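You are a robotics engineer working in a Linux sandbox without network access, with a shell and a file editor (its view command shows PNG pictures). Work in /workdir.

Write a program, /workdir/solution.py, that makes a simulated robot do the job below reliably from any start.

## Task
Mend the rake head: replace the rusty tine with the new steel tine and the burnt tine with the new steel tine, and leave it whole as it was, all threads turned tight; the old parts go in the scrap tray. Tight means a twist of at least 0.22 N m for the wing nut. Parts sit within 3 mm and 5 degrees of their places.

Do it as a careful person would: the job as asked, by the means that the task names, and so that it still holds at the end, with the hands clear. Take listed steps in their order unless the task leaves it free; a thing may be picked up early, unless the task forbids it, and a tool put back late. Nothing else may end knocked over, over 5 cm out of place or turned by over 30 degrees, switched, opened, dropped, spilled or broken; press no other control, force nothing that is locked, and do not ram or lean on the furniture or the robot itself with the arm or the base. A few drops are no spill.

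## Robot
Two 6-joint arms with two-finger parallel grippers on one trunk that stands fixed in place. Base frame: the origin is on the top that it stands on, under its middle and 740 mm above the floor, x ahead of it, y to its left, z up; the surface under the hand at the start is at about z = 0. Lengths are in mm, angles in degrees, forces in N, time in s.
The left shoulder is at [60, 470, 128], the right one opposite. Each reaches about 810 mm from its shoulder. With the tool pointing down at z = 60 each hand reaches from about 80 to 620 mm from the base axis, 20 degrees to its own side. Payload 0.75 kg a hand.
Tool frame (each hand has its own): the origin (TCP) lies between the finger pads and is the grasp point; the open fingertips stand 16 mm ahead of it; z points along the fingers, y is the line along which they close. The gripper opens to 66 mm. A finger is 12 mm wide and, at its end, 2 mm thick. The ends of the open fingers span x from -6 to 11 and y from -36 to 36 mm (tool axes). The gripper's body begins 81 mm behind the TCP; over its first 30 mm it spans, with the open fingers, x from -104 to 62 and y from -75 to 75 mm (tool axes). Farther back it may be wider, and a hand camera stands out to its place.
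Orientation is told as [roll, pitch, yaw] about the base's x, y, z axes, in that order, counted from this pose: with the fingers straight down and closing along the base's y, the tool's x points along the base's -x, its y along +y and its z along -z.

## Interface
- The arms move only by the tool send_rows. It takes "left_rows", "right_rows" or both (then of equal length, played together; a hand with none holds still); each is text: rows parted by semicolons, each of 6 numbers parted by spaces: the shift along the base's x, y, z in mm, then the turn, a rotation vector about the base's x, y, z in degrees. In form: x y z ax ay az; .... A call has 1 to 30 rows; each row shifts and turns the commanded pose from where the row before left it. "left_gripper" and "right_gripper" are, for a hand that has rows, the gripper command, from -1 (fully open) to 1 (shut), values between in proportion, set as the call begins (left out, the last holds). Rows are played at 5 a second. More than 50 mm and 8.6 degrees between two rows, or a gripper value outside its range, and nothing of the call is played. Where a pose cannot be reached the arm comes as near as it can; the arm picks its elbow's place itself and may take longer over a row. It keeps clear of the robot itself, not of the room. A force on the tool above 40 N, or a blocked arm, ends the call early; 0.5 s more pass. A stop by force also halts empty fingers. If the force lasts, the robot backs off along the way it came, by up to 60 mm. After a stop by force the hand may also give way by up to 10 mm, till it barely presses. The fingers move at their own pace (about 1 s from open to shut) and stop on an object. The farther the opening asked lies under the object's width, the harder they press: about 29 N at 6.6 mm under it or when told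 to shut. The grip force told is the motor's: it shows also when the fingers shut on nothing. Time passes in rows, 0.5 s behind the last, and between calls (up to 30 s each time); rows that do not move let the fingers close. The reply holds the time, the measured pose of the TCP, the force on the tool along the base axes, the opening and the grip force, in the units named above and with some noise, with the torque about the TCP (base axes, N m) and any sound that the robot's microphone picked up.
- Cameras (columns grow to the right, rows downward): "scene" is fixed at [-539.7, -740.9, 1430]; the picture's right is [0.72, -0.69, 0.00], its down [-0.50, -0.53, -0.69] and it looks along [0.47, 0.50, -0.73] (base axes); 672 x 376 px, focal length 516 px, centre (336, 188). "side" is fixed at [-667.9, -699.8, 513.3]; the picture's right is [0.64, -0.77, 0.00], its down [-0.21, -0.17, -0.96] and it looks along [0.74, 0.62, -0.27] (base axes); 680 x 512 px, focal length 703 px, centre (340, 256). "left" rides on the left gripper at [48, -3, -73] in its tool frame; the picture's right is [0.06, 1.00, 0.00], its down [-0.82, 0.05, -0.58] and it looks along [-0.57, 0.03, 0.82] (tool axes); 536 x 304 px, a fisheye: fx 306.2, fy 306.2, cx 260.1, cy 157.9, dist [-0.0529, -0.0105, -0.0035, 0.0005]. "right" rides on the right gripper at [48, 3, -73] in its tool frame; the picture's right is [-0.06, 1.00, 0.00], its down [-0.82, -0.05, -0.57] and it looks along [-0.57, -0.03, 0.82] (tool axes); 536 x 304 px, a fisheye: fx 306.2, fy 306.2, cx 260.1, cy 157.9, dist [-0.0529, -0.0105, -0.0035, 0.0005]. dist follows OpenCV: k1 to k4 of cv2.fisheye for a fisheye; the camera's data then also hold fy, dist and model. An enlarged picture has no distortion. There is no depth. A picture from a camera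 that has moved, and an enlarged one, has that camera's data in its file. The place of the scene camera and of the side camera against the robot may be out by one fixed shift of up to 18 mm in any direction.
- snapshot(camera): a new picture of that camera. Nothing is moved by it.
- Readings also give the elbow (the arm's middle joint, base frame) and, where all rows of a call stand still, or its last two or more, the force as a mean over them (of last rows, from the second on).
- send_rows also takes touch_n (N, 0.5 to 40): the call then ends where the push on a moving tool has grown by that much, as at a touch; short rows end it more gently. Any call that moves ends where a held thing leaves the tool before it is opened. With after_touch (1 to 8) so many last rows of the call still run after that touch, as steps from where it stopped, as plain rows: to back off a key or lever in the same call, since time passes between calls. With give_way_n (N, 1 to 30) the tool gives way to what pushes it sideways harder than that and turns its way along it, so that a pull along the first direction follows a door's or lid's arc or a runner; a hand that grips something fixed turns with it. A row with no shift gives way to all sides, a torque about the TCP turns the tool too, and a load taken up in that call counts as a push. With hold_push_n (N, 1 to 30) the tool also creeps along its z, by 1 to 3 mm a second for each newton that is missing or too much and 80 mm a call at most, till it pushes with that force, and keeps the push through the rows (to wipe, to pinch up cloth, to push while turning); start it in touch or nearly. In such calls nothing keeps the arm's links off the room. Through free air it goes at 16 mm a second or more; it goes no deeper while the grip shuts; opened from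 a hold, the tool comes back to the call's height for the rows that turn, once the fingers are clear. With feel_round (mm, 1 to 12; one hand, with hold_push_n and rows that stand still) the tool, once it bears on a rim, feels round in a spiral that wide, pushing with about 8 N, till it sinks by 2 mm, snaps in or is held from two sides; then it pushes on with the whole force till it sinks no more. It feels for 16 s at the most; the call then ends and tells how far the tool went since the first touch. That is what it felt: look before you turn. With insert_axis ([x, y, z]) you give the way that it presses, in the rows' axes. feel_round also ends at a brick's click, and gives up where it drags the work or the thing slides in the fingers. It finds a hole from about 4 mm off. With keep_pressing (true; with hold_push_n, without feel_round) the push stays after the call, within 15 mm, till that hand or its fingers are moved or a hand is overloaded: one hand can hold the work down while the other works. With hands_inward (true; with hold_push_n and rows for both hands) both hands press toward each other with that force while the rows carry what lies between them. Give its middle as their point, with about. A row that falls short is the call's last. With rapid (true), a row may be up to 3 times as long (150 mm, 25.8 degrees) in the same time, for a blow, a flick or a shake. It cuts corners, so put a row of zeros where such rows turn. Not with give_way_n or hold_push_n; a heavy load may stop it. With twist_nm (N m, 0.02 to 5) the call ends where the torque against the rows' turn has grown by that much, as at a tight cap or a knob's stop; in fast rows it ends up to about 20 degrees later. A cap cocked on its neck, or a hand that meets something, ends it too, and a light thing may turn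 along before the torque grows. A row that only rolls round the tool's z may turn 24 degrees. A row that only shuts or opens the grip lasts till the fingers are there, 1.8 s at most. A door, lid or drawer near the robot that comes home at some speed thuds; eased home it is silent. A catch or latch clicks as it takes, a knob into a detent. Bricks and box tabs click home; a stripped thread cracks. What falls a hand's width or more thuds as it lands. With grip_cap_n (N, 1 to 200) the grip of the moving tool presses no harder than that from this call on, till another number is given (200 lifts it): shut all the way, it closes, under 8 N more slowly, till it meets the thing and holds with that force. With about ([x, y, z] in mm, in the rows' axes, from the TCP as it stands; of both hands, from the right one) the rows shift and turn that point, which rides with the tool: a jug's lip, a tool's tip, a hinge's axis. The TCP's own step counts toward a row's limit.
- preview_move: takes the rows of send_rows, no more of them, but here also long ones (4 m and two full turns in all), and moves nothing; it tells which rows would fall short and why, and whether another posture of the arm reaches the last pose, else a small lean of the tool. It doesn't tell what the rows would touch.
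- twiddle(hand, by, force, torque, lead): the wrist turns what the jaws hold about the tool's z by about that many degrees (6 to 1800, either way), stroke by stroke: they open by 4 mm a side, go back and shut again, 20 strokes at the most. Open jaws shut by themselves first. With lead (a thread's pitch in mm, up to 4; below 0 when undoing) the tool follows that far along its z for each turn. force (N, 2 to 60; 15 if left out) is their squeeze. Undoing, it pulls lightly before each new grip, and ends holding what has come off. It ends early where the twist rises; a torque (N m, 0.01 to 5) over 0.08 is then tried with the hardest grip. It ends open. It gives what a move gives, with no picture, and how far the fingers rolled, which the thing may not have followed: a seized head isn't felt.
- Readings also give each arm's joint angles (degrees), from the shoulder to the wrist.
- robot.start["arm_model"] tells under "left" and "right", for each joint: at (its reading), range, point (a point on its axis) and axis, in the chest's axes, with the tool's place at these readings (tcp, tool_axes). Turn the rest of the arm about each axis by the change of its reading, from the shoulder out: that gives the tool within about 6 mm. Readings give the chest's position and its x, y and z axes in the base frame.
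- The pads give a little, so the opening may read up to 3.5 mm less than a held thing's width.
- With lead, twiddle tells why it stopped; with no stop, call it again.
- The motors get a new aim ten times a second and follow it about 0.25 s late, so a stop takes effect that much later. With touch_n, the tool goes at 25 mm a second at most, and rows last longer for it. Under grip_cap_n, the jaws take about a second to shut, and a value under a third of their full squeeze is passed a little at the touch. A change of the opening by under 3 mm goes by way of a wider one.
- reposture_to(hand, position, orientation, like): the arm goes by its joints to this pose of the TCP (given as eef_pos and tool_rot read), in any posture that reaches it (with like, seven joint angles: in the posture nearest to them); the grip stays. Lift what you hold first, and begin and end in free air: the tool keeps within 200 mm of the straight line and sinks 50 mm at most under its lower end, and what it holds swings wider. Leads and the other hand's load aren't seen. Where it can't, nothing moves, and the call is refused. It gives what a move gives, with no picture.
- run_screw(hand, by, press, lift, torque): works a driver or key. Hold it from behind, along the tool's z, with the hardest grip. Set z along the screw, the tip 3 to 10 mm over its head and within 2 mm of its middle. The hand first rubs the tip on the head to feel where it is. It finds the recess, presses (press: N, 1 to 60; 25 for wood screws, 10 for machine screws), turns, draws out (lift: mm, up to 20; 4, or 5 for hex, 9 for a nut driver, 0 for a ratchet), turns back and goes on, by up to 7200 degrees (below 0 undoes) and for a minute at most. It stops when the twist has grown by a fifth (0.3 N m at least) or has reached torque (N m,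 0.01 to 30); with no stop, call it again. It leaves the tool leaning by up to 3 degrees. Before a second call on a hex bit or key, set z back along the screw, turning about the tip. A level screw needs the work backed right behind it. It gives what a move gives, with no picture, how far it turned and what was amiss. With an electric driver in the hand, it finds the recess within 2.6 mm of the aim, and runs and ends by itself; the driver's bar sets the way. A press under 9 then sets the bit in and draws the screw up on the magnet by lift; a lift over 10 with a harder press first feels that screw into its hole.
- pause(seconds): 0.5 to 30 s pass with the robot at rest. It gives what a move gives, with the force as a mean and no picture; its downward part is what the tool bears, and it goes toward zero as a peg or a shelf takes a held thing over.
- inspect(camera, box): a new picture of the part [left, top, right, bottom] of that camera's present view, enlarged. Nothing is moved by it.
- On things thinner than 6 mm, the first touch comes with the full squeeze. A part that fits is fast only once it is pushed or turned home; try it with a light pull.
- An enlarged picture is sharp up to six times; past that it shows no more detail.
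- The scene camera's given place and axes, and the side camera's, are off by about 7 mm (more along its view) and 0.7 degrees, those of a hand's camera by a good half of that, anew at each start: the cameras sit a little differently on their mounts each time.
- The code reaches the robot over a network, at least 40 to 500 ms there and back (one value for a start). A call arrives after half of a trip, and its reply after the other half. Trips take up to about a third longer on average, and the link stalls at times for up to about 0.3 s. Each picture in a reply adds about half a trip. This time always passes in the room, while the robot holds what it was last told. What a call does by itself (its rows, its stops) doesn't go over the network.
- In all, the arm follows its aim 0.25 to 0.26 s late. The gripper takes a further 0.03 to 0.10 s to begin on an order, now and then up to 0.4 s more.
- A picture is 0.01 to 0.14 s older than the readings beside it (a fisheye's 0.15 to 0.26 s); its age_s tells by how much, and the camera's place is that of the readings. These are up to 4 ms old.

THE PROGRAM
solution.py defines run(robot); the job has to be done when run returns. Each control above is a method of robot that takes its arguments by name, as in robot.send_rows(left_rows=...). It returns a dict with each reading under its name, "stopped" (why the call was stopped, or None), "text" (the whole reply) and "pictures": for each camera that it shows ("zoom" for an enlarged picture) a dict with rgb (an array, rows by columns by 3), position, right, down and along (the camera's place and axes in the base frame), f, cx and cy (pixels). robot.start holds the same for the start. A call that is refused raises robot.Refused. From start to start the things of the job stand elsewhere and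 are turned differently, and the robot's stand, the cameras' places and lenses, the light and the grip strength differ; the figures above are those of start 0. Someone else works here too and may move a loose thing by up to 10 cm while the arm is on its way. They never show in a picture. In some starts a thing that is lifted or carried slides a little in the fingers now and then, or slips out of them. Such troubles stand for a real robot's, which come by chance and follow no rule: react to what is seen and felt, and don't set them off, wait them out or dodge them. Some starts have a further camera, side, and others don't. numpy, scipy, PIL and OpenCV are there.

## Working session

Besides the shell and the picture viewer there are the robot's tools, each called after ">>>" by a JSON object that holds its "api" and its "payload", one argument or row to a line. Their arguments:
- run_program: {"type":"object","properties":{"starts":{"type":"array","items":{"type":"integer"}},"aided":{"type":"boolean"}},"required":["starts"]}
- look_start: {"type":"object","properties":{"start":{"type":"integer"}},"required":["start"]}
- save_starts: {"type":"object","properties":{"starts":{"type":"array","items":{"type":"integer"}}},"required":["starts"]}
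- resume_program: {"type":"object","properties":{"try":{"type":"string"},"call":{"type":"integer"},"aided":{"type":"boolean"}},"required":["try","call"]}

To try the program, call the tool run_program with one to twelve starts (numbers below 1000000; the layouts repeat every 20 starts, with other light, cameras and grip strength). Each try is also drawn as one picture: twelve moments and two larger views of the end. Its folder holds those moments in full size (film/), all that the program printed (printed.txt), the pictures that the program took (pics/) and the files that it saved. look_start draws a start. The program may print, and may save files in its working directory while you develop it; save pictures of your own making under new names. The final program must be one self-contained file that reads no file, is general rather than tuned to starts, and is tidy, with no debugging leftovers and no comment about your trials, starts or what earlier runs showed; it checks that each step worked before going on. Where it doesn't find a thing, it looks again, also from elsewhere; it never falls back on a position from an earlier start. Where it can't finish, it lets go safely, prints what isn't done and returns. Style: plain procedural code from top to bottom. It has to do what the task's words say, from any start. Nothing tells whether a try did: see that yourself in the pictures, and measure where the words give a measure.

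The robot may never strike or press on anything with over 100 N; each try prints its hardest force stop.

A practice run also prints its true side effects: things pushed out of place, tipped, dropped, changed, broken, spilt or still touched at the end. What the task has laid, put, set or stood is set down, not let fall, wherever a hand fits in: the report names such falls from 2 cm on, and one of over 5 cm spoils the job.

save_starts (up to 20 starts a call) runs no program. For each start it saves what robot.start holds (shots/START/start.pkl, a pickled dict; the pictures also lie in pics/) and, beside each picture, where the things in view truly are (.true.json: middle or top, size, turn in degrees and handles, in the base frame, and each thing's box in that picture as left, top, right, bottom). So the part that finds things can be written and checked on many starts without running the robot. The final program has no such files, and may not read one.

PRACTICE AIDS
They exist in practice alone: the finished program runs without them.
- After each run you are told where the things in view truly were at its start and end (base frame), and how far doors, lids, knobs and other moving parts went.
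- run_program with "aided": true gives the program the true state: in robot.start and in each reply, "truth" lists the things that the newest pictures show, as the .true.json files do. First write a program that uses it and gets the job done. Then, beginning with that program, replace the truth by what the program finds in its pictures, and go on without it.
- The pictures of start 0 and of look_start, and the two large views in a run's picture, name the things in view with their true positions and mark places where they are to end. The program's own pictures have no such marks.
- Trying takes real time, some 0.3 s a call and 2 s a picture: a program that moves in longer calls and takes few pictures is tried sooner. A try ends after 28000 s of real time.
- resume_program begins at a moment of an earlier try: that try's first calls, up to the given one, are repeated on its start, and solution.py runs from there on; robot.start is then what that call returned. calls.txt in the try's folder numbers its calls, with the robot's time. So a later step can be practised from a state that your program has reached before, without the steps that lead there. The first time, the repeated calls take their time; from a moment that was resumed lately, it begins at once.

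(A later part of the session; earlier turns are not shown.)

```bash
cd /workdir; cat src/d_move.py src/e_bearings.py
```

```text
# ---------------------------------------------------------------- moving

def send(plans, **options):
    """Plays a list of commanded poses for each hand in the plans; returns why that stopped early, or None."""
    jumps = {hand: gap(ARM[hand]['command'], poses[0]) for hand, poses in plans.items()}
    count = int(max(max(norm(jump[:3]) / 48, norm(jump[3:]) / 8.4) for jump in jumps.values())) + 1
    plans = {hand: [frame(ARM[hand]['command'][:3, 3] + jump[:3] * f, rot(jump[3:] * f) @ ARM[hand]['command'][:3, :3])
                    for f in np.arange(1, count) / count] + plans[hand] for hand, jump in jumps.items()}
    for first in range(0, max(map(len, plans.values())), 30):
        parts = {hand: poses[first:first + 30] for hand, poses in plans.items()}
        rows = {hand + '_rows': '; '.join(' '.join('%.3f' % value for value in gap(a, b))
                                          for a, b in zip([ARM[hand]['command']] + part, part))
                for hand, part in parts.items()}
        reading = WORLD['robot'].send_rows(**rows, **options)
        take_reading(reading)
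        stopped = reading['stopped'] or ('out of reach' if 'out of reach' in reading['text'] else None)
        for hand, part in parts.items():
            ARM[hand].update(command=read_pose(reading, hand) if stopped else part[-1], eased=bool(stopped))
            ARM[hand]['friction_cov'] += np.diag(np.square(FRICTION_DRIFT)) * (100 if stopped else 1)
        if stopped:
            return stopped
    return None


def true_angles(hand):
    return ARM[hand]['angles'] + joint_errors(hand, ARM[hand]['angles'])


def lag_of(hand):
    """How far each joint stands behind its command."""
    arm = ARM[hand]
    aim = angles_for(hand, arm['command'], arm['angles'])
    return np.zeros(6) if aim is None else aim - arm['angles']


def sag_terms(hand, angles):
    pose, twists = kinematics(hand, angles)
    rise = np.linalg.solve(jacobian(twists, pose[:3, 3]), np.eye(6)[2])
    return np.column_stack([np.eye(6), np.diag(levers(hand, angles)), rise.clip(-.6, .6)])


def friction(hand, angles):
    """Each joint's sag at these angles and its dead band, as learnt from the moves so far."""
    return sag_terms(hand, angles) @ ARM[hand]['friction'][6:], ARM[hand]['friction'][:6].clip(.05)


def learn_friction(hand, way):
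    """Learns from the lag of the joints that last turned a known way, or that lag more than was thought possible."""
    arm, lag = ARM[hand], lag_of(hand)
    sag, band = friction(hand, arm['angles'])
    way = np.where(way == 0, np.sign(lag - sag) * (np.abs(lag - sag) > band), way)
    terms, cov = np.hstack([np.diag(way), sag_terms(hand, arm['angles'])])[way != 0], arm['friction_cov']
    noise = np.diag(np.square([.08, .12, .15, .12, .15, .15])[way != 0])
    gain = cov @ terms.T @ np.linalg.inv(terms @ cov @ terms.T + noise)
    arm['friction'] = arm['friction'] + gain @ (lag[way != 0] - terms @ arm['friction']).clip(-1, 1)
    arm['friction_cov'] = cov - gain @ terms @ cov


def commands(hand, path):
    """The poses to command for a path of true angles, each joint led by its friction; and how each ends up turning."""
    angles, true = ARM[hand]['angles'], true_angles(hand)
    sag, band = friction(hand, angles)
    ahead, error = ((lag_of(hand) - sag) / band).clip(-2, 2), joint_errors(hand, true)
    poses, last, run = [], angles, np.zeros(6)
    for target in path:
        target = angles + target - true - joint_errors(hand, target) + error
        way = np.sign(target - last) * (np.abs(target - last) > .015)
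        ahead = np.where((way != 0) & (ahead * way < .7), way * .95, ahead)
        run = np.where(run * way < 0, 0, run) + target - last
        poses.append(kinematics(hand, target + friction(hand, target)[0] + band * ahead)[0])
        last = target
    return poses + poses[-1:], np.sign(run) * (np.abs(run) > 1)


def follow(paths, free=False, **options):
    """Takes each hand's joints along its path of true angles; in free air that teaches their friction."""
    count, plans, ways = max(3, *map(len, paths.values())), {}, {}
    before = {hand: ARM[hand]['angles'] for hand in paths}
    for hand, path in paths.items():
        knots = np.linspace(0, len(path), count + 1)[1:]
        even = [np.interp(knots, range(len(path) + 1), joint) for joint in np.transpose([true_angles(hand), *path])]
        plans[hand], ways[hand] = commands(hand, np.transpose(even))
    stopped = send(plans, **options)
    if free and any(reading_of(hand, 'force')[2] > 14 for hand in paths):
        stopped = stopped or 'a hand bears on something'
    for hand in paths if free and not stopped else ():
        moved = ARM[hand]['angles'] - before[hand]
        learn_friction(hand, np.sign(moved) * (np.abs(moved) > .08) if count == 3 else ways[hand])
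    return stopped


def relaxed(hand):
    """The command under which the large joints neither push nor pull."""
    if ARM[hand]['eased']:
        return ARM[hand]['command']
    angles = ARM[hand]['angles']
    return kinematics(hand, angles + np.r_[friction(hand, angles)[0][:3], lag_of(hand)[3:]])[0]


def press_depth(hand):
    """How far a hand may aim beyond a surface to bear on it lightly: the nearer its shoulder, the stiffer it is."""
    return min(8, 1.5 + 4 * (norm((pose_of(hand)[:3, 3] - ARM[hand]['points'][0])[:2]) / 430) ** 3)


def jaws(opening, *hands):
    return {hand + '_gripper': 1 - opening / 33 for hand in hands}


def grip(opening, *hands):
    """Eases the arms, then opens or shuts their hands."""
    if not all(ARM[hand]['eased'] for hand in hands):
        send({hand: [relaxed(hand)] for hand in hands})
    send({hand: [ARM[hand]['command']] for hand in hands}, **jaws(opening, *hands))


def within_limits(hand, angles):
    if angles is None:
        return False
    low, high = ARM[hand]['limits'].T
    read = angles - WORLD['state'][ARM[hand]['slot']][6:12]
    return bool(np.all((read > low + [3, 3, 25, 3, 3, 3]) & (read < high - 3)))


def posture_for(hand, goal):
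    """The joint angles, elbow up, at which a hand reaches a pose, or None."""
    arm = ARM[hand]
    seed = np.array([0, 15, 85, 0, 80, 0.])
    ahead, wanted = (point - arm['points'][0] for point in (kinematics(hand, seed)[0][:3, 3], goal[:3, 3]))
    seed[0] = (np.arctan2(wanted[1], wanted[0]) - np.arctan2(ahead[1], ahead[0])) / RAD * arm['axes'][0, 2]
    seed[5] = gap(kinematics(hand, seed)[0], goal)[3:] @ kinematics(hand, seed)[1][3:, 5]
    angles = angles_for(hand, goal, seed)
    angles = None if angles is None else (angles + 180) % 360 - 180
    return angles if within_limits(hand, angles) else None


def straight(hand, angles, goal, speed):
    """The joint angles along a straight line to a goal, rolling the way that the wrist allows, or None."""
    start = kinematics(hand, angles)[0]
    across = np.cross(start[:3, 2], goal[:3, 2])
    swing = unit(across) * np.arctan2(norm(across), start[:3, 2] @ goal[:3, 2]) / RAD
    short, shift = rotvec(start[:3, :3].T @ rot(-swing) @ goal[:3, :3])[2], goal[:3, 3] - start[:3, 3]
    for roll in (short, short - 360 * np.sign(short)):
        path, count = [angles], int(max(norm(shift) / speed, np.hypot(norm(swing), roll) / 6.5)) + 1
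        for f in np.arange(1, count + 1) / count:
            pose = frame(start[:3, 3] + shift * f, rot(swing * f) @ start[:3, :3] @ rot(UP * roll * f))
            path.append(angles_for(hand, pose, path[-1]))
            if not within_limits(hand, path[-1]):
                break
        else:
            return path[1:]
    return None


def route(hand, goals, speed):
    path = [true_angles(hand)]
    for goal in goals:
        leg = straight(hand, path[-1], goal, speed)
        if leg is None:
            return None
        path += leg
    return path[1:]


def require(condition, complaint):
    if not condition:
        raise RuntimeError(complaint)


def move(*goals, speed=12, **options):
    """Moves hands in straight lines; each goal holds a true pose for each of them. Returns why it stopped, or None."""
    paths = {hand: route(hand, [goal[hand] for goal in goals], speed) for hand in goals[0]}
    require(all(paths.values()), 'a hand cannot reach its goal')
    return follow(paths, **options)


def lift(height, *hands, speed=12):
    return move({hand: raised(pose_of(hand), height) for hand in hands}, speed=speed)


def correction(hand, goal, point, tolerance):
    """The angles that bring a point of the tool to where it is in the goal, by the wrist if that will do; or None."""
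    angles = true_angles(hand)
    pose, twists = kinematics(hand, angles)
    error = np.r_[apply(goal, point) - apply(pose, point), gap(pose, goal)[3:]]
    if norm(error[:2]) < tolerance and abs(error[2]) < 1 + tolerance and norm(error[3:5]) < 1 + tolerance and abs(error[5]) < max(1.2, 2 * tolerance):
        return None
    step = np.zeros(6)
    joints, rows = ([3, 4, 5], [0, 1, 5]) if abs(error[2]) < .8 + tolerance else ([1, 3, 4, 5], [0, 1, 2, 5])
    effect = jacobian(twists, apply(pose, point))
    step[joints] = np.linalg.solve(effect[np.ix_(rows, joints)], error[rows])
    if norm((error - effect @ step)[3:5]) < 1.2 and norm(error[:3]) < 8 and abs(error[5]) < 15:
        return [angles + step]
    path = route(hand, [goal], 12)
    require(path, 'a hand cannot reach its goal')
    return path


def settle(goals, point=(0, 0, 0), tolerance=.6):
    """Brings each hand exactly to its goal, as judged at a point of the tool."""
    for _ in range(6):
        paths = {hand: path for hand, goal in goals.items() if (path := correction(hand, goal, point, tolerance))}
        if not paths:
            break
        require(not follow(paths, free=True), 'a hand met something')


def set_down(goals):
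    """Lowers hands till what they hold has just reached the table."""
    for _ in range(3):
        if move({hand: raised(goal, -1) for hand, goal in goals.items()}, speed=4) or all(
                pose_of(hand)[2, 3] < goal[2, 3] + 2.5 or reading_of(hand, 'force')[2] > 8 for hand, goal in goals.items()):
            break


def load_of(hand):
    """Points on a hand and on what it carries, in the tool's frame."""
    into = inverse(pose_of(hand))
    return np.vstack([apply(into @ pose_of(name), thing['shape']['hull']) for name, thing in THING.items()
                      if carrier_of(name) == hand and len(thing['shape']['hull'])])


def obstacles(hand, leave_out=()):
    return solids([name for name in THING if carrier_of(name) == hand] + list(leave_out)).values()


def travel(hand, goal, speed=35, **options):
    """Takes a hand through free air to a goal, by the simplest way that keeps clear of all things."""
    start, load, bodies = pose_of(hand), load_of(hand), obstacles(hand)
    margin = min(20, *(distance_to(bodies, apply(pose, load)).min() - 1.5 for pose in (start, goal)))
    ways = []
    stay, back, home = frame(), frame((-80, 0, 0)), frame((30, 110 * side_of(hand), 0))
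    for first, last in ((stay, stay), (back, stay), (stay, back), (home, stay), (stay, home), (back, back), (home, home)):
        for height in (0, 170, 210, 250, 300):
            leave, arrive = (raised(pose, max(0, height - pose[2, 3])) for pose in (start, goal))
            stops = [start, leave, first @ leave, last @ arrive, arrive, goal]
            ways.append([b for a, b in zip(stops, stops[1:]) if b is goal or norm(gap(a, b)) > 1])
    best = (-1, None)
    for way in ways:
        path = route(hand, way, speed)
        if path:
            poses = [kinematics(hand, (a + b) / 2)[0] for a, b in zip(path, path[1:])] + [goal]
            best = max(best, (min(distance_to(bodies, apply(pose, load)).min() for pose in poses), path), key=lambda b: b[0])
            if best[0] >= margin:
                break
    room, path = best
    require(path and room >= min(margin, 5), 'the %s hand has no free way' % hand)
    require(not follow({hand: path}, free=True, **options), 'the %s hand was stopped on its way' % hand)


def roll(hand, degrees, opening, start=None, press=0, **options):
    """Sets the jaws, then turns the last joint alone, anticlockwise from above, while aiming so much lower."""
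    start, count = ARM[hand]['command'] if start is None else start, int(abs(degrees) / 23) + 1
    poses = [start @ frame(rotation=rot(-UP * degrees * f)) for f in np.arange(1, count + 1) / count]
    pressed = [raised(pose, -press) for pose in [start] * (start is not ARM[hand]['command']) + poses]
    return send({hand: [ARM[hand]['command']] + pressed + poses[-1:] * (press > 0)}, **jaws(opening, hand), **options)


# ---------------------------------------------------------------- getting one's bearings

def side_of(hand):
    return np.sign(ARM[hand]['points'][0][1])


def other(hand):
    return HANDS[1 - HANDS.index(hand)]


def nearest_hand(point):
    return min(HANDS, key=lambda hand: norm((point - ARM[hand]['points'][0])[:2]))


def on_rake(y, z):
    return apply(pose_of('rake'), (0, y, z))


def pointing_down(position, yaw=0., lean=0.):
    """A pose of the tool; its wrist may lean to the camera's side."""
    return upright(position, yaw) @ frame(rotation=rot((0, -lean, 0)) @ DOWN)


def heading(direction):
    return np.arctan2(direction[1], direction[0]) / RAD


def stand_aside(hand):
    """Takes a hand up to its own side, out of the other's way."""
    goal = pointing_down((260, 340 * side_of(hand), 290))
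    if norm(gap(pose_of(hand), goal)[:3]) > 30:
        travel(hand, goal)


def lookouts(hand):
    """Views of the table from one high place after another."""
    for x, y, yaw in ((235, 230, 0), (235, 120, 0), (260, 400, 0), (280, 300, -90), (280, 250, 90), (330, 250, 180)):
        if y < 200:
            stand_aside(other(hand))
        travel(hand, pointing_down((x, y * side_of(hand), 315), yaw * side_of(hand)))
        yield take(hand)


def look_down_on(hand, point, height):
    """A picture from above a point, or from as near to that as the hand reaches."""
    stand_aside(other(hand))
    towards = unit((ARM[hand]['points'][0] - point) * [1, 1, 0])
    poses = (pointing_down(point * [1, 1, 0] + towards * back + (-25, 0, height)) for back in range(0, 400, 20))
    pose = next((pose for pose in poses if posture_for(hand, raised(pose, 10)) is not None), None)
    require(pose is not None, 'there is no place to look from')
    travel(hand, pose)
    return look(hand)


def find_rake(view):
    """Finds the whole rake on its stand in a hand's picture, and with it the errors of that hand."""
    before, seen = memory(), search(view, 'stand', STAND, np.arange(-180, 180, 3))
    if seen is not None and 'stand' not in THING:
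        note('stand', STAND, None, seen, [50, 50, 0, 0, 0, 20])
        note('rake', RAKE, 'stand', frame(), [.7, .7, .1, 0, 0, .1])
        note('strip', STRIP, 'rake', frame(UP * STRIP_SEAT), [.4, .4, .1, 0, 0, .1])
        for y in STUDS:
            note(('nut', y), NUT, 'rake', frame((0, y, NUT_SEAT)), [0, 0, .3, 0, 0, 0])
    if seen is not None and best_fit(view, ['stand', 'rake', 'strip'], [seen @ frame((0, y, 0)) for y in (0, -16, 16, -32, 32)]):
        return True
    recall(before)
    return False


def find_block(view):
    before, seen = memory(), search(view, 'block', BLOCK, np.arange(-45, 45, 6))
    if seen is not None:
        note('block', BLOCK, None, seen, [50, 50, 0, 0, 0, 90])
        if best_fit(view, ['block'], [seen @ upright((0, 0, 0), yaw) for yaw in (0, 90, -15, 15, 75, 105)]):
            return True
    recall(before)
    return False


def find_tray(view):
    seen = search(view, 'tray', TRAY, np.arange(-45, 45, 5))
    if seen is not None:
        note('tray', TRAY, None, seen)
    return seen is not None


def find_others(view):
    """Looks for the tray and the block of new tines, as far as they are still missing; returns whether both are known."""
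    return all(['tray' in THING or find_tray(view), 'block' in THING or find_block(view)])


def survey():
    """Finds the rake with each hand's camera, and the tray and the block with either."""
    for hand in HANDS:
        view = next((view for view in lookouts(hand) if find_fingers(view) and find_rake(view)), None)
        require(view, 'the %s hand does not see the rake' % hand)
        known = find_others(view)
    for hand in HANDS:
        known = known or any(fit(view, ['stand', 'rake', 'strip']) and find_others(view) for view in lookouts(hand))
    require(known, 'the scrap tray or the new tines are not to be seen')


def views_round(point):
    """Pictures from above a point, and then of the whole table."""
    nearest = nearest_hand(point)
    yield look_down_on(nearest, point * [1, 1, 0] + (-40 if point[0] > 170 else 130 - point[0], 0, 0), 290)
    for hand in (nearest, other(nearest)):
        for view in lookouts(hand):
            fit(view, ['stand', 'rake'])
            yield view


def find_again(name, seats):
    """Finds a lost nut or tine: in the seat (carrier, poses, floor) that it was over, or lying somewhere."""
    form, last = THING[name]['shape'], pose_of(name)[:3, 3]
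    for on, poses, floor in seats:
        place = (pose_of(on) @ poses[0])[:3, 3]
        if norm((place - last)[:2]) < 20:
            hand = nearest_hand(place)
            look_down_on(hand, place, 235)
            view = take(hand, place)
            pose = spot(view, form, [pose_of(on) @ pose for pose in poses], [2.5, 2.5, 1, 1.5, 1.5, 10], floor)
            if pose is not None:
                seen = inverse(pose_of(on)) @ pose
                return note(name, form, on, upright((*poses[0][:2, 3], seen[2, 3]), yaw_of(seen)))
    length = np.ptp(form['hull'], axis=0).max()
    for view in views_round(last):
        places = [place for place, size in oddities(view) if .5 * length < size < 1.4 * length and 0 < place[0, 3] < 600]
        for place in sorted(places, key=lambda place: norm((place[:3, 3] - last)[:2]))[:3]:
            closer = take(view['hand'], place[:3, 3], int(length) + 30)
            pose = spot(closer, form, [place @ rest for rest in form['rests']], [3, 3, 3, 3, 3, 6])
            if pose is not None:
                return put(name, None, pose)
    require(False, 'a part is nowhere to be seen')


# ---------------------------------------------------------------- holding things

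PINCH = np.array([2.8, 0, 11])  # the point of the tool at which the very tips of the fingers hold a thing


def opening_of(hand):
    return reading_of(hand, 'gripper_width')


def holds(hand, form):
    return abs(opening_of(hand) - form['grip']) < 2.8 and gripping(hand)


def carried_by(hand):
    return [name for name, thing in THING.items() if thing['on'] == hand and 'grip' in thing['shape']]


def expect(name, seen, complaint):
    """Gives a thing up for lost unless it was seen."""
    if not seen:
        lose(name)
    require(seen, complaint)


def pitch_of(held):
    """The lean of the tool at which a part that it holds like this stands upright."""
    return np.arctan2(-held[0, 2], -held[2, 2]) / RAD


def pitched(pose, height, pitches):
    """A held part's pose, and that pose as it would be after swinging about the line between the jaws."""
    pivot = apply(pose, UP * height)
    return [frame(pivot, rot((0, pitch, 0))) @ frame(-pivot) @ pose for pitch in pitches]


def in_hand(hand, name):
    return inverse(pose_of(hand)) @ pose_of(name)


def carried_to(hand, name, goal):
    """The tool's pose that puts the thing in the hand at a goal."""
    return goal @ inverse(in_hand(hand, name))


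def best_pose(hand, poses, leave_out=(), clear=40):
    """Of some poses for the tool, the one with room round it for which the wrist rolls least, or None."""
    load, bodies, ranked = load_of(hand), obstacles(hand, [*leave_out, other(hand) + ' body', other(hand) + ' fingers']), []
    for pose in poses:
        angles = posture_for(hand, pose)
        if angles is not None and posture_for(hand, raised(pose, clear)) is not None:
            ranked.append((min(20, distance_to(bodies, apply(pose, load)).min()) - abs(angles[5]) / 90, len(ranked), pose))
    return max(ranked)[2] if ranked else None


def parking_place(hand, near):
    """A spot of the table before the rake with room for a part and, higher up, for the hand."""
    bodies = [*obstacles(hand, [other(hand) + ' body', other(hand) + ' fingers']), (inverse(strip_place()), STRIP['boxes'])]
    places = table_grid(0, 15).reshape(-1, 3)
    span = norm((places - ARM[hand]['points'][0])[:, :2])
    places = places[(span > 215) & (span < 470) & (places[:, 0] > 40) & (places[:, 0] < pose_of('stand')[0, 3] - 60)
                    & (np.abs(places[:, 1]) < 400)]
    room = np.minimum(distance_to(bodies, places) - 55, distance_to(bodies, places + UP * 125) - 125).clip(max=0)
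    return places[(room - .02 * norm(places - near)).argmax()]


def strip_place():
    """Where the keeper strip is to lie meanwhile: alongside the rake and midway between the arms."""
    stand = pose_of('stand')
    return upright(apply(stand, (-125, inverse(stand)[1, 3], 0)), yaw_of(stand))
```

```bash
cd /workdir; cat src/f_nuts.py src/g_strip.py
```

```text
# ---------------------------------------------------------------- the wing nuts

NUT_OPEN = 54   # the opening that clears the wings
NUT_GRIP = 18   # the TCP's height over the nut's foot
WING_TIPS = 14  # their height over it
THREAD = 8.4    # how far a nut rises before it is off the thread


def nut_grasps(nut, height=0):
    """The tool's poses with the jaws at a nut's wing tips; for one on its side the hand leans along with it."""
    pose = pose_of(nut)
    if tilt_of(pose) < 45:
        return [pointing_down(pose[:3, 3] + UP * (NUT_GRIP + height), yaw_of(pose) + flip) for flip in (0, 180)]
    place = [*apply(pose, UP * WING_TIPS)[:2], apply(pose, NUT['contour'][:, :3])[:, 2].min() + 7.5 + height]
    return [pointing_down(place, heading(-pose[:, 2]), 45) @ frame(-PINCH)]


def nearest_nut_grasp(hand, nut, height=0):
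    return min(nut_grasps(nut, height), key=lambda pose: norm(gap(pose_of(hand), pose)[3:]))


def nut_height(nut):
    return (inverse(pose_of('rake')) @ pose_of(nut))[2, 3] - NUT_SEAT


def see_nut(view, nut):
    """Finds a nut near its noted place, at any heading; on its stud it also tells the filter where the rake is."""
    start = pose_of(nut)
    guesses = [upright(start[:3, 3], yaw) @ frame(rotation=start[:3, :3]) for yaw in range(0, 180, 30)]
    if whereabouts(nut) != 'rake':
        return see(view, nut, guesses, [2.5, 2.5, 2, 3, 3, 10])
    pose = spot(view, NUT, guesses, [2.5, 2.5, 1.5, 0, 0, 10])
    if pose is not None:
        confirm(view, nut, (0, 0, 0), pose[:3, 3], 1.5)
        THING[nut]['pose'] = THING[nut]['pose'] @ upright((0, 0, 0), yaw_of(pose) - yaw_of(start))
    return pose is not None


def see_held_nut(view, nut):
    hand = view['hand']
    guesses = [pose_of(hand) @ pose for pose in pitched(THING[nut]['pose'], WING_TIPS, (0, 15, -15, 30, -30, 45, -45))]
    require(holds(hand, NUT) and see(view, nut, guesses, [2, .7, 2.5, 2, 6, 6]), 'a wing nut does not show in the jaws')


def find_nut(nut):
    if whereabouts(nut) == 'lost':
        poses = [upright((0, nut[1], NUT_SEAT + height), yaw) for height in (8, 4, 0) for yaw in range(0, 180, 30)]
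        find_again(nut, [('rake', poses, -1)])
        loosen(nut, [0, 0, 1, 0, 0, 0])


def reach_round_nut(hand, nut, grasp):
    """Brings the open jaws from above to either side of a nut's wing tips."""
    stand_aside(other(hand))
    travel(hand, raised(grasp, 45), **jaws(NUT_OPEN, hand))
    expect(nut, see_nut(look(hand), nut), 'a wing nut is not where it was')
    settle({hand: nearest_nut_grasp(hand, nut, 28)}, tolerance=1.5)
    require(not move({hand: nearest_nut_grasp(hand, nut, 1)}, speed=7, free=True), 'a hand met something at a wing nut')
    centre_on_nut(hand, nut)


def centre_on_nut(hand, nut):
    loosen('rake', [.3, .3, .05, 0, 0, .05])
    expect(nut, see_nut(look(hand), nut), 'a wing nut does not show between the jaws')
    settle({hand: nearest_nut_grasp(hand, nut)}, tolerance=.7)


def wrist_roll(hand, angles=None):
    """The last joint's angle, counted anticlockwise from above."""
    angles = ARM[hand]['angles'] if angles is None else angles
    return angles[5] * np.sign(kinematics(hand, angles)[1][5, 5])


def rolled_most_nearly(hand, poses, degrees):
    rolls = [(abs(wrist_roll(hand, angles) - degrees), k) for k, pose in enumerate(poses)
             if (angles := posture_for(hand, pose)) is not None]
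    require(rolls, 'a stud is out of reach')
    return poses[min(rolls)[1]]


def stroke(hand, nut, way, press=0, **options):
    """Grips a nut and turns it as far as the wrist's quarter turn that way; returns why that stopped early, or None."""
    before = wrist_roll(hand)
    stopped = roll(hand, way * 90 - before, 0, relaxed(hand), press, **options)
    turned = (wrist_roll(hand) - before) * (opening_of(hand) > 30)
    rise = np.clip(PITCH * turned / 360, -max(nut_height(nut), 0), max(THREAD + 1 - nut_height(nut), 0))
    THING[nut]['pose'] = THING[nut]['pose'] @ upright(UP * rise, turned)
    loosen(nut, [0, 0, .15 if way > 0 else .4, 0, 0, 0])
    return stopped


def swing_back(hand, nut, way, look_again):
    """Opens the jaws, turns them back by half a turn if the wrist allows that, and centres them on the nut anew."""
    roll(hand, -way * 180 * (way * wrist_roll(hand) > 20), NUT_OPEN)
    if look_again:
        centre_on_nut(hand, nut)
    else:
        settle({hand: nearest_nut_grasp(hand, nut)}, tolerance=1.8)


def unscrew(hand, nut):
    """Turns a nut off its stud and lifts it clear."""
    reach_round_nut(hand, nut, rolled_most_nearly(hand, nut_grasps(nut), -60))
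    risen = nut_height(nut)
    for count in range(1, 30):
        before = nut_height(nut)
        stroke(hand, nut, 1)
        risen, held = risen + nut_height(nut) - before, holds(hand, NUT)
        if held and (risen > THREAD or nut_height(nut) > THREAD + .8) and lift_nut(hand, nut):
            return
        swing_back(hand, nut, 1, count in (1, 4, 8) or not held or risen > THREAD - .7)
    require(False, 'a wing nut does not come off')


def lift_nut(hand, nut):
    """Pulls lightly at a nut and lifts it if it is off the thread; else leaves the hand where it was."""
    start, pull = pose_of(hand), 3 + press_depth(hand)
    lift(pull, hand, speed=3)
    if pose_of(hand)[2, 3] - start[2, 3] < .4 * pull:
        move({hand: start}, speed=5)
        return False
    note(nut, NUT, hand, frame(UP * NUT_GRIP, DOWN))
    move({hand: raised(start, 32)}, speed=8)
    see_held_nut(look(hand), nut)
    return True


def standing_pose(nut, place, yaw):
    """The tool's pose that sets the nut in it on the table, as nearly upright as the hand may lean there."""
    held = THING[nut]['pose']
    tool = pointing_down((0, 0, 0), yaw, np.clip(pitch_of(held), -32, 45))
    points = apply(tool @ held, NUT['contour'][:, :3])
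    return frame(place - [*(tool @ held)[:2, 3], points[:, 2].min()]) @ tool


def park_nut(hand, nut):
    """Stands the nut in the hand on the table."""
    stand_aside(other(hand))
    place = parking_place(hand, on_rake(nut[1], 0))
    tool = best_pose(hand, [standing_pose(nut, place, yaw) for yaw in range(0, 360, 30)])
    require(tool is not None, 'there is no room to put a wing nut down')
    travel(hand, raised(tool, 40))
    see_held_nut(look(hand), nut)
    tool = standing_pose(nut, place, yaw_of(tool))
    settle({hand: raised(tool, 14)}, tolerance=2)
    set_down({hand: tool})
    require(holds(hand, NUT), 'a wing nut has left the jaws')
    grip(NUT_OPEN, hand)
    put(nut, None, upright(pose_of(nut)[:3, 3] * [1, 1, 0], yaw_of(pose_of(nut))))
    lift(40, hand)
    expect(nut, see_nut(look(hand), nut) and tilt_of(pose_of(nut)) < 15, 'a wing nut does not stand where it was put')


def pick_up_nut(hands, nut):
    """Takes a loose nut with the first of these hands that reaches it."""
    grasps = [(hand, grasp) for hand in hands if (grasp := best_pose(hand, nut_grasps(nut), [nut])) is not None]
    require(grasps, 'a wing nut is out of reach')
    hand, grasp = grasps[0]
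    reach_round_nut(hand, nut, grasp)
    held = inverse(nearest_nut_grasp(hand, nut)) @ pose_of(nut)
    grip(0, hand)
    expect(nut, holds(hand, NUT), 'the jaws missed a wing nut')
    note(nut, NUT, hand, held)
    lift(40, hand)
    see_held_nut(look(hand), nut)


def take_nut_off(y):
    hand, nut = nearest_hand(on_rake(y, 0)), ('nut', y)
    find_nut(nut)
    if whereabouts(nut) == 'rake':
        unscrew(hand, nut)
    elif whereabouts(nut) == 'table':
        pick_up_nut([hand, other(hand)], nut)
    park_nut(whereabouts(nut), nut)


def slip_nut_over(hand, nut, y):
    """Brings the nut in the hand over a stud, lowers it onto the start of the thread and lets go."""
    above = on_rake(y, STUD_TOP + 24 + NUT_GRIP)
    stand_aside(other(hand))
    travel(hand, rolled_most_nearly(hand, [pointing_down(above, yaw) for yaw in range(0, 360, 15)], 90))
    yaw = yaw_of(pose_of(nut))
    at = lambda height: {hand: carried_to(hand, nut, upright(on_rake(y, STUD_TOP + height), yaw))}
    for _ in range(3):
        for last in (False, True):
            view = look(hand)
            see_held_nut(view, nut)
            require(anchor(view, 'rake', STUD, (0, y, STUD_TOP), NUT_SEAT) or not last, 'a stud does not show')
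            settle(at(5 if last else 22), in_hand(hand, nut)[:3, 3], .4 if last else 1.2)
        move(at(-6 - press_depth(hand)), speed=3)
        for degrees in (-30, 30, 0):
            see_held_nut(look(hand), nut)
            if nut_height(nut) < STUD_TOP - NUT_SEAT - 3:
                grip(NUT_OPEN, hand)
                seated = upright((0, y, NUT_SEAT + 8), yaw_of(pose_of(nut)) - yaw_of(pose_of('rake')))
                return note(nut, NUT, 'rake', seated, [0, 0, 1, 0, 0, 0])
            roll(hand, degrees, 0)
        move(at(22), speed=8)
    require(False, 'a wing nut does not go onto its stud')


def twist_of(hand):
    return reading_of(hand, 'wrist_torque')[2]


def run_down(hand, nut):
    """Turns a nut down its stud till the twist rises; returns the twist that the wrist's own friction gives."""
    idle = []
    for count in range(1, 24):
        stopped = stroke(hand, nut, -1, press_depth(hand) + 2 if nut_height(nut) > 6 else 2, twist_nm=.13)
        held = holds(hand, NUT)
        if stopped and held:
            return np.median(idle) if idle else .1
        idle.append(twist_of(hand))
        swing_back(hand, nut, -1, count % 3 == 1 or not held or nut_height(nut) < .8)
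    return None


def tighten(hand, idle):
    """Turns on by small steps till the twist is safely over what the task asks."""
    twists = []
    while len(twists) < 2 or np.mean(twists[-2:]) < .31:
        require(len(twists) < 20 and opening_of(hand) > 30, 'a wing nut does not come tight')
        roll(hand, -3, 0)
        twists.append(twist_of(hand) - idle)
    grip(NUT_OPEN, hand)
    lift(35, hand)


def put_nut_on(y):
    hand, nut = nearest_hand(on_rake(y, 0)), ('nut', y)
    find_nut(nut)
    if whereabouts(nut) == 'table':
        pick_up_nut([hand, other(hand)], nut)
    if whereabouts(nut) in HANDS and (whereabouts(nut) != hand or tilt_of(THING[nut]['pose']) < 165):
        park_nut(whereabouts(nut), nut)
        pick_up_nut([hand], nut)
    if whereabouts(nut) == hand:
        slip_nut_over(hand, nut, y)
        centre_on_nut(hand, nut)
    else:
        reach_round_nut(hand, nut, rolled_most_nearly(hand, nut_grasps(nut), 60))
    idle = run_down(hand, nut)
    if idle is not None:
        tighten(hand, idle)
        expect(nut, see_nut(look(hand), nut), 'a wing nut does not show on its stud')
    if idle is None or nut_height(nut) > 3.5:
        unscrew(hand, nut)
        require(False, 'a wing nut did not go down its stud')


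# ---------------------------------------------------------------- the keeper strip, which both hands carry by its ends

STRIP_OPEN = 46
STRIP_GRIP = 20  # the TCP's height over the strip's underside
END_HOLE = STUDS[-1]


def strip_grasps(pose, half=END_HOLE):
    """Each tool's pose at its end hole of a strip at this pose, with the camera looking inward."""
    return {hand: pointing_down(apply(pose, (0, half * side_of(hand), STRIP_GRIP)), yaw_of(pose) - 90 * side_of(hand))
            for hand in HANDS}


def strip_at(pose):
    """Each tool's pose with which the carried strip is at this pose."""
    grasps = strip_grasps(pose, norm(gap(pose_of('left end'), pose_of('right end'))[:3]) / 2)
    return {hand: grasps[hand] @ frame(UP * STRIP_GRIP - in_hand(hand, hand + ' end')[:3, 3]) for hand in HANDS}


def carried_strip():
    """The level pose of the carried strip."""
    left, right = (pose_of(hand + ' end')[:3, 3] for hand in HANDS)
    return upright((left + right) / 2, heading(left - right) - 90)


def see_strip(hand):
    """Finds a hand's end of the strip: by its edges, and by its end hole or the stud in that."""
    y = END_HOLE * side_of(hand)
    if whereabouts('strip') == 'rake':
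        view = look(hand)
        return strip_on_rake(view) and anchor(view, 'rake', STUD, (0, y, STUD_TOP), NUT_SEAT)
    view = look(hand, needed=['strip'])
    return view['good'] and anchor(view, 'strip', STRIP_HOLE, (0, y, STRIP_HEIGHT))


def strip_on_rake(view):
    points = apply(pose_of('rake'), [(x, y, NUT_SEAT) for x in (-9, 9) for y in range(-195, 196, 5)])
    return share_in(view, GREEN, points[norm(points - view['pose'][:3, 3]).argsort()[:50]]) > .7


def find_strip():
    """Finds the lost strip, on the rake or on the table."""
    last = pose_of('strip')[:3, 3]
    if strip_on_rake(look_down_on('left', on_rake(100, 0), 250)):
        return note('strip', STRIP, 'rake', frame(UP * STRIP_SEAT), [.5, .5, .1, 0, 0, .15])
    for view in views_round(last):
        before, seen = memory(), search(view, 'strip', STRIP, np.arange(-60, 61, 2))
        if seen is not None:
            note('strip', STRIP, None, seen, [50, 50, 0, 0, 0, 20])
            if best_fit(view, ['strip'], [seen @ frame((0, y, 0)) for y in (0, -16, 16, -32, 32)]):
                return
        recall(before)
    require(False, 'the keeper strip is nowhere to be seen')


def see_held_strip(hand):
    """Finds anew how a hand holds its end of the strip; returns the picture."""
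    loosen(hand + ' end', [.3, 1.5, 1.5, 1.5, .7, .5])
    view = look(hand, needed=[hand + ' end'])
    require(holds(hand, STRIP_END) and view['good'], 'the keeper strip does not show in the jaws')
    anchor(view, hand + ' end', STRIP_HOLE, (0, 0, STRIP_HEIGHT))
    return view


def pick_up_strip():
    if whereabouts('strip') == 'lost':
        find_strip()
    loosen('strip', [.5, .5, 0, 0, 0, .15] if whereabouts('strip') == 'rake' else [2, 2, 0, 0, 0, 1])
    for hand in HANDS:
        travel(hand, raised(strip_grasps(pose_of('strip'))[hand], 45), **jaws(STRIP_OPEN, hand))
        expect('strip', see_strip(hand), 'the keeper strip is not where it was')
    settle(strip_grasps(raised(pose_of('strip'), 26)), tolerance=1.5)
    require(not move(strip_grasps(pose_of('strip')), speed=7, free=True), 'a hand met something at the keeper strip')
    expect('strip', all([see_strip(hand) for hand in HANDS]), 'the keeper strip is not between the jaws')
    settle(strip_grasps(pose_of('strip')))
    grip(0, *HANDS)
    expect('strip', all(holds(hand, STRIP_END) for hand in HANDS), 'the jaws missed the keeper strip')
    for hand in HANDS:
        end = pose_of('strip') @ upright((0, END_HOLE * side_of(hand), 0), 90 + 90 * side_of(hand))
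        note(hand + ' end', STRIP_END, hand, inverse(pose_of(hand)) @ end, [1, 1, 1, 0, 0, 0])
    lose('strip')
    require(not lift(42, *HANDS, speed=4), 'the keeper strip does not come up')
    for hand in HANDS:
        see_held_strip(hand)


def carry_strip(*poses):
    """Carries the strip through some level poses, turning it by small steps."""
    stops = [carried_strip()]
    for pose in poses:
        start, step = stops[-1], gap(stops[-1], pose)
        count = int(abs(step[5]) / 5) + 1
        stops += [upright(start[:3, 3] + step[:3] * f, yaw_of(start) + step[5] * f) for f in np.arange(1, count + 1) / count]
    require(not move(*map(strip_at, stops[1:]), speed=16), 'the keeper strip was stopped on its way')


def let_go_of_strip():
    grip(STRIP_OPEN, *HANDS)
    for hand in HANDS:
        del THING[hand + ' end']
    lift(45, *HANDS)


def lay_strip_down():
    place, start = strip_place(), carried_strip()
    height = max(start[2, 3], STUD_TOP + 14 if start[2, 3] > 100 else 0)
    carry_strip(raised(start, height - start[2, 3]), raised(place, height), raised(place, 25))
    for hand in HANDS:
        see_held_strip(hand)
    set_down(strip_at(place))
    require(all(holds(hand, STRIP_END) for hand in HANDS), 'the keeper strip has left the jaws')
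    note('strip', STRIP, None, place, [3, 3, 0, 0, 0, 1])
    let_go_of_strip()
    expect('strip', all([see_strip(hand) for hand in HANDS]), 'the keeper strip does not lie where it was put')


def take_strip_off():
    if 'left end' not in THING:
        pick_up_strip()
    lay_strip_down()


def put_strip_on():
    if 'left end' not in THING:
        pick_up_strip()
    over = lambda x, y, z: pose_of('rake') @ frame((x, y, z))
    pressed = lambda pose: {hand: raised(tool, -press_depth(hand)) for hand, tool in strip_at(pose).items()}
    ends = lambda: np.array([pose_of(hand + ' end')[2, 3] for hand in HANDS]) - pose_of('rake')[2, 3]
    if ends().min() < 100:
        carry_strip(raised(strip_place(), 45), raised(strip_place(), STUD_TOP + 14))
    for x, y in ((0, 0), (0, 0), (1, 0), (-1, 0), (0, 1), (0, -1)):
        carry_strip(over(-45, 0, STUD_TOP + 14))
        loosen('rake', [.4, .4, .05, 0, 0, .08])
        for hand in HANDS:
            anchor(see_held_strip(hand), 'rake', STUD, (0, END_HOLE * side_of(hand), STUD_TOP), STRIP_SEAT)
        carry_strip(over(x, y, STUD_TOP + 12))
        for hand in HANDS:
            see_held_strip(hand)
        settle(strip_at(over(x, y, STUD_TOP + 6)), UP * STRIP_GRIP, .4)
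        move(pressed(over(x, y, STUD_TOP - 3)), speed=3)
        if ends().max() < STUD_TOP - 2:
            move(pressed(over(0, 0, STRIP_SEAT)), speed=4)
        for hand in HANDS:
            see_held_strip(hand)
        if ends().max() < STRIP_SEAT + 4:
            break
        move(strip_at(over(x, y, STUD_TOP + 14)), speed=5)
    else:
        require(False, 'the keeper strip does not go over the studs')
    note('strip', STRIP, 'rake', frame(UP * STRIP_SEAT), [.5, .5, .1, 0, 0, .15])
    let_go_of_strip()
    expect('strip', all([see_strip(hand) for hand in HANDS]), 'the keeper strip does not lie on the tines')
```

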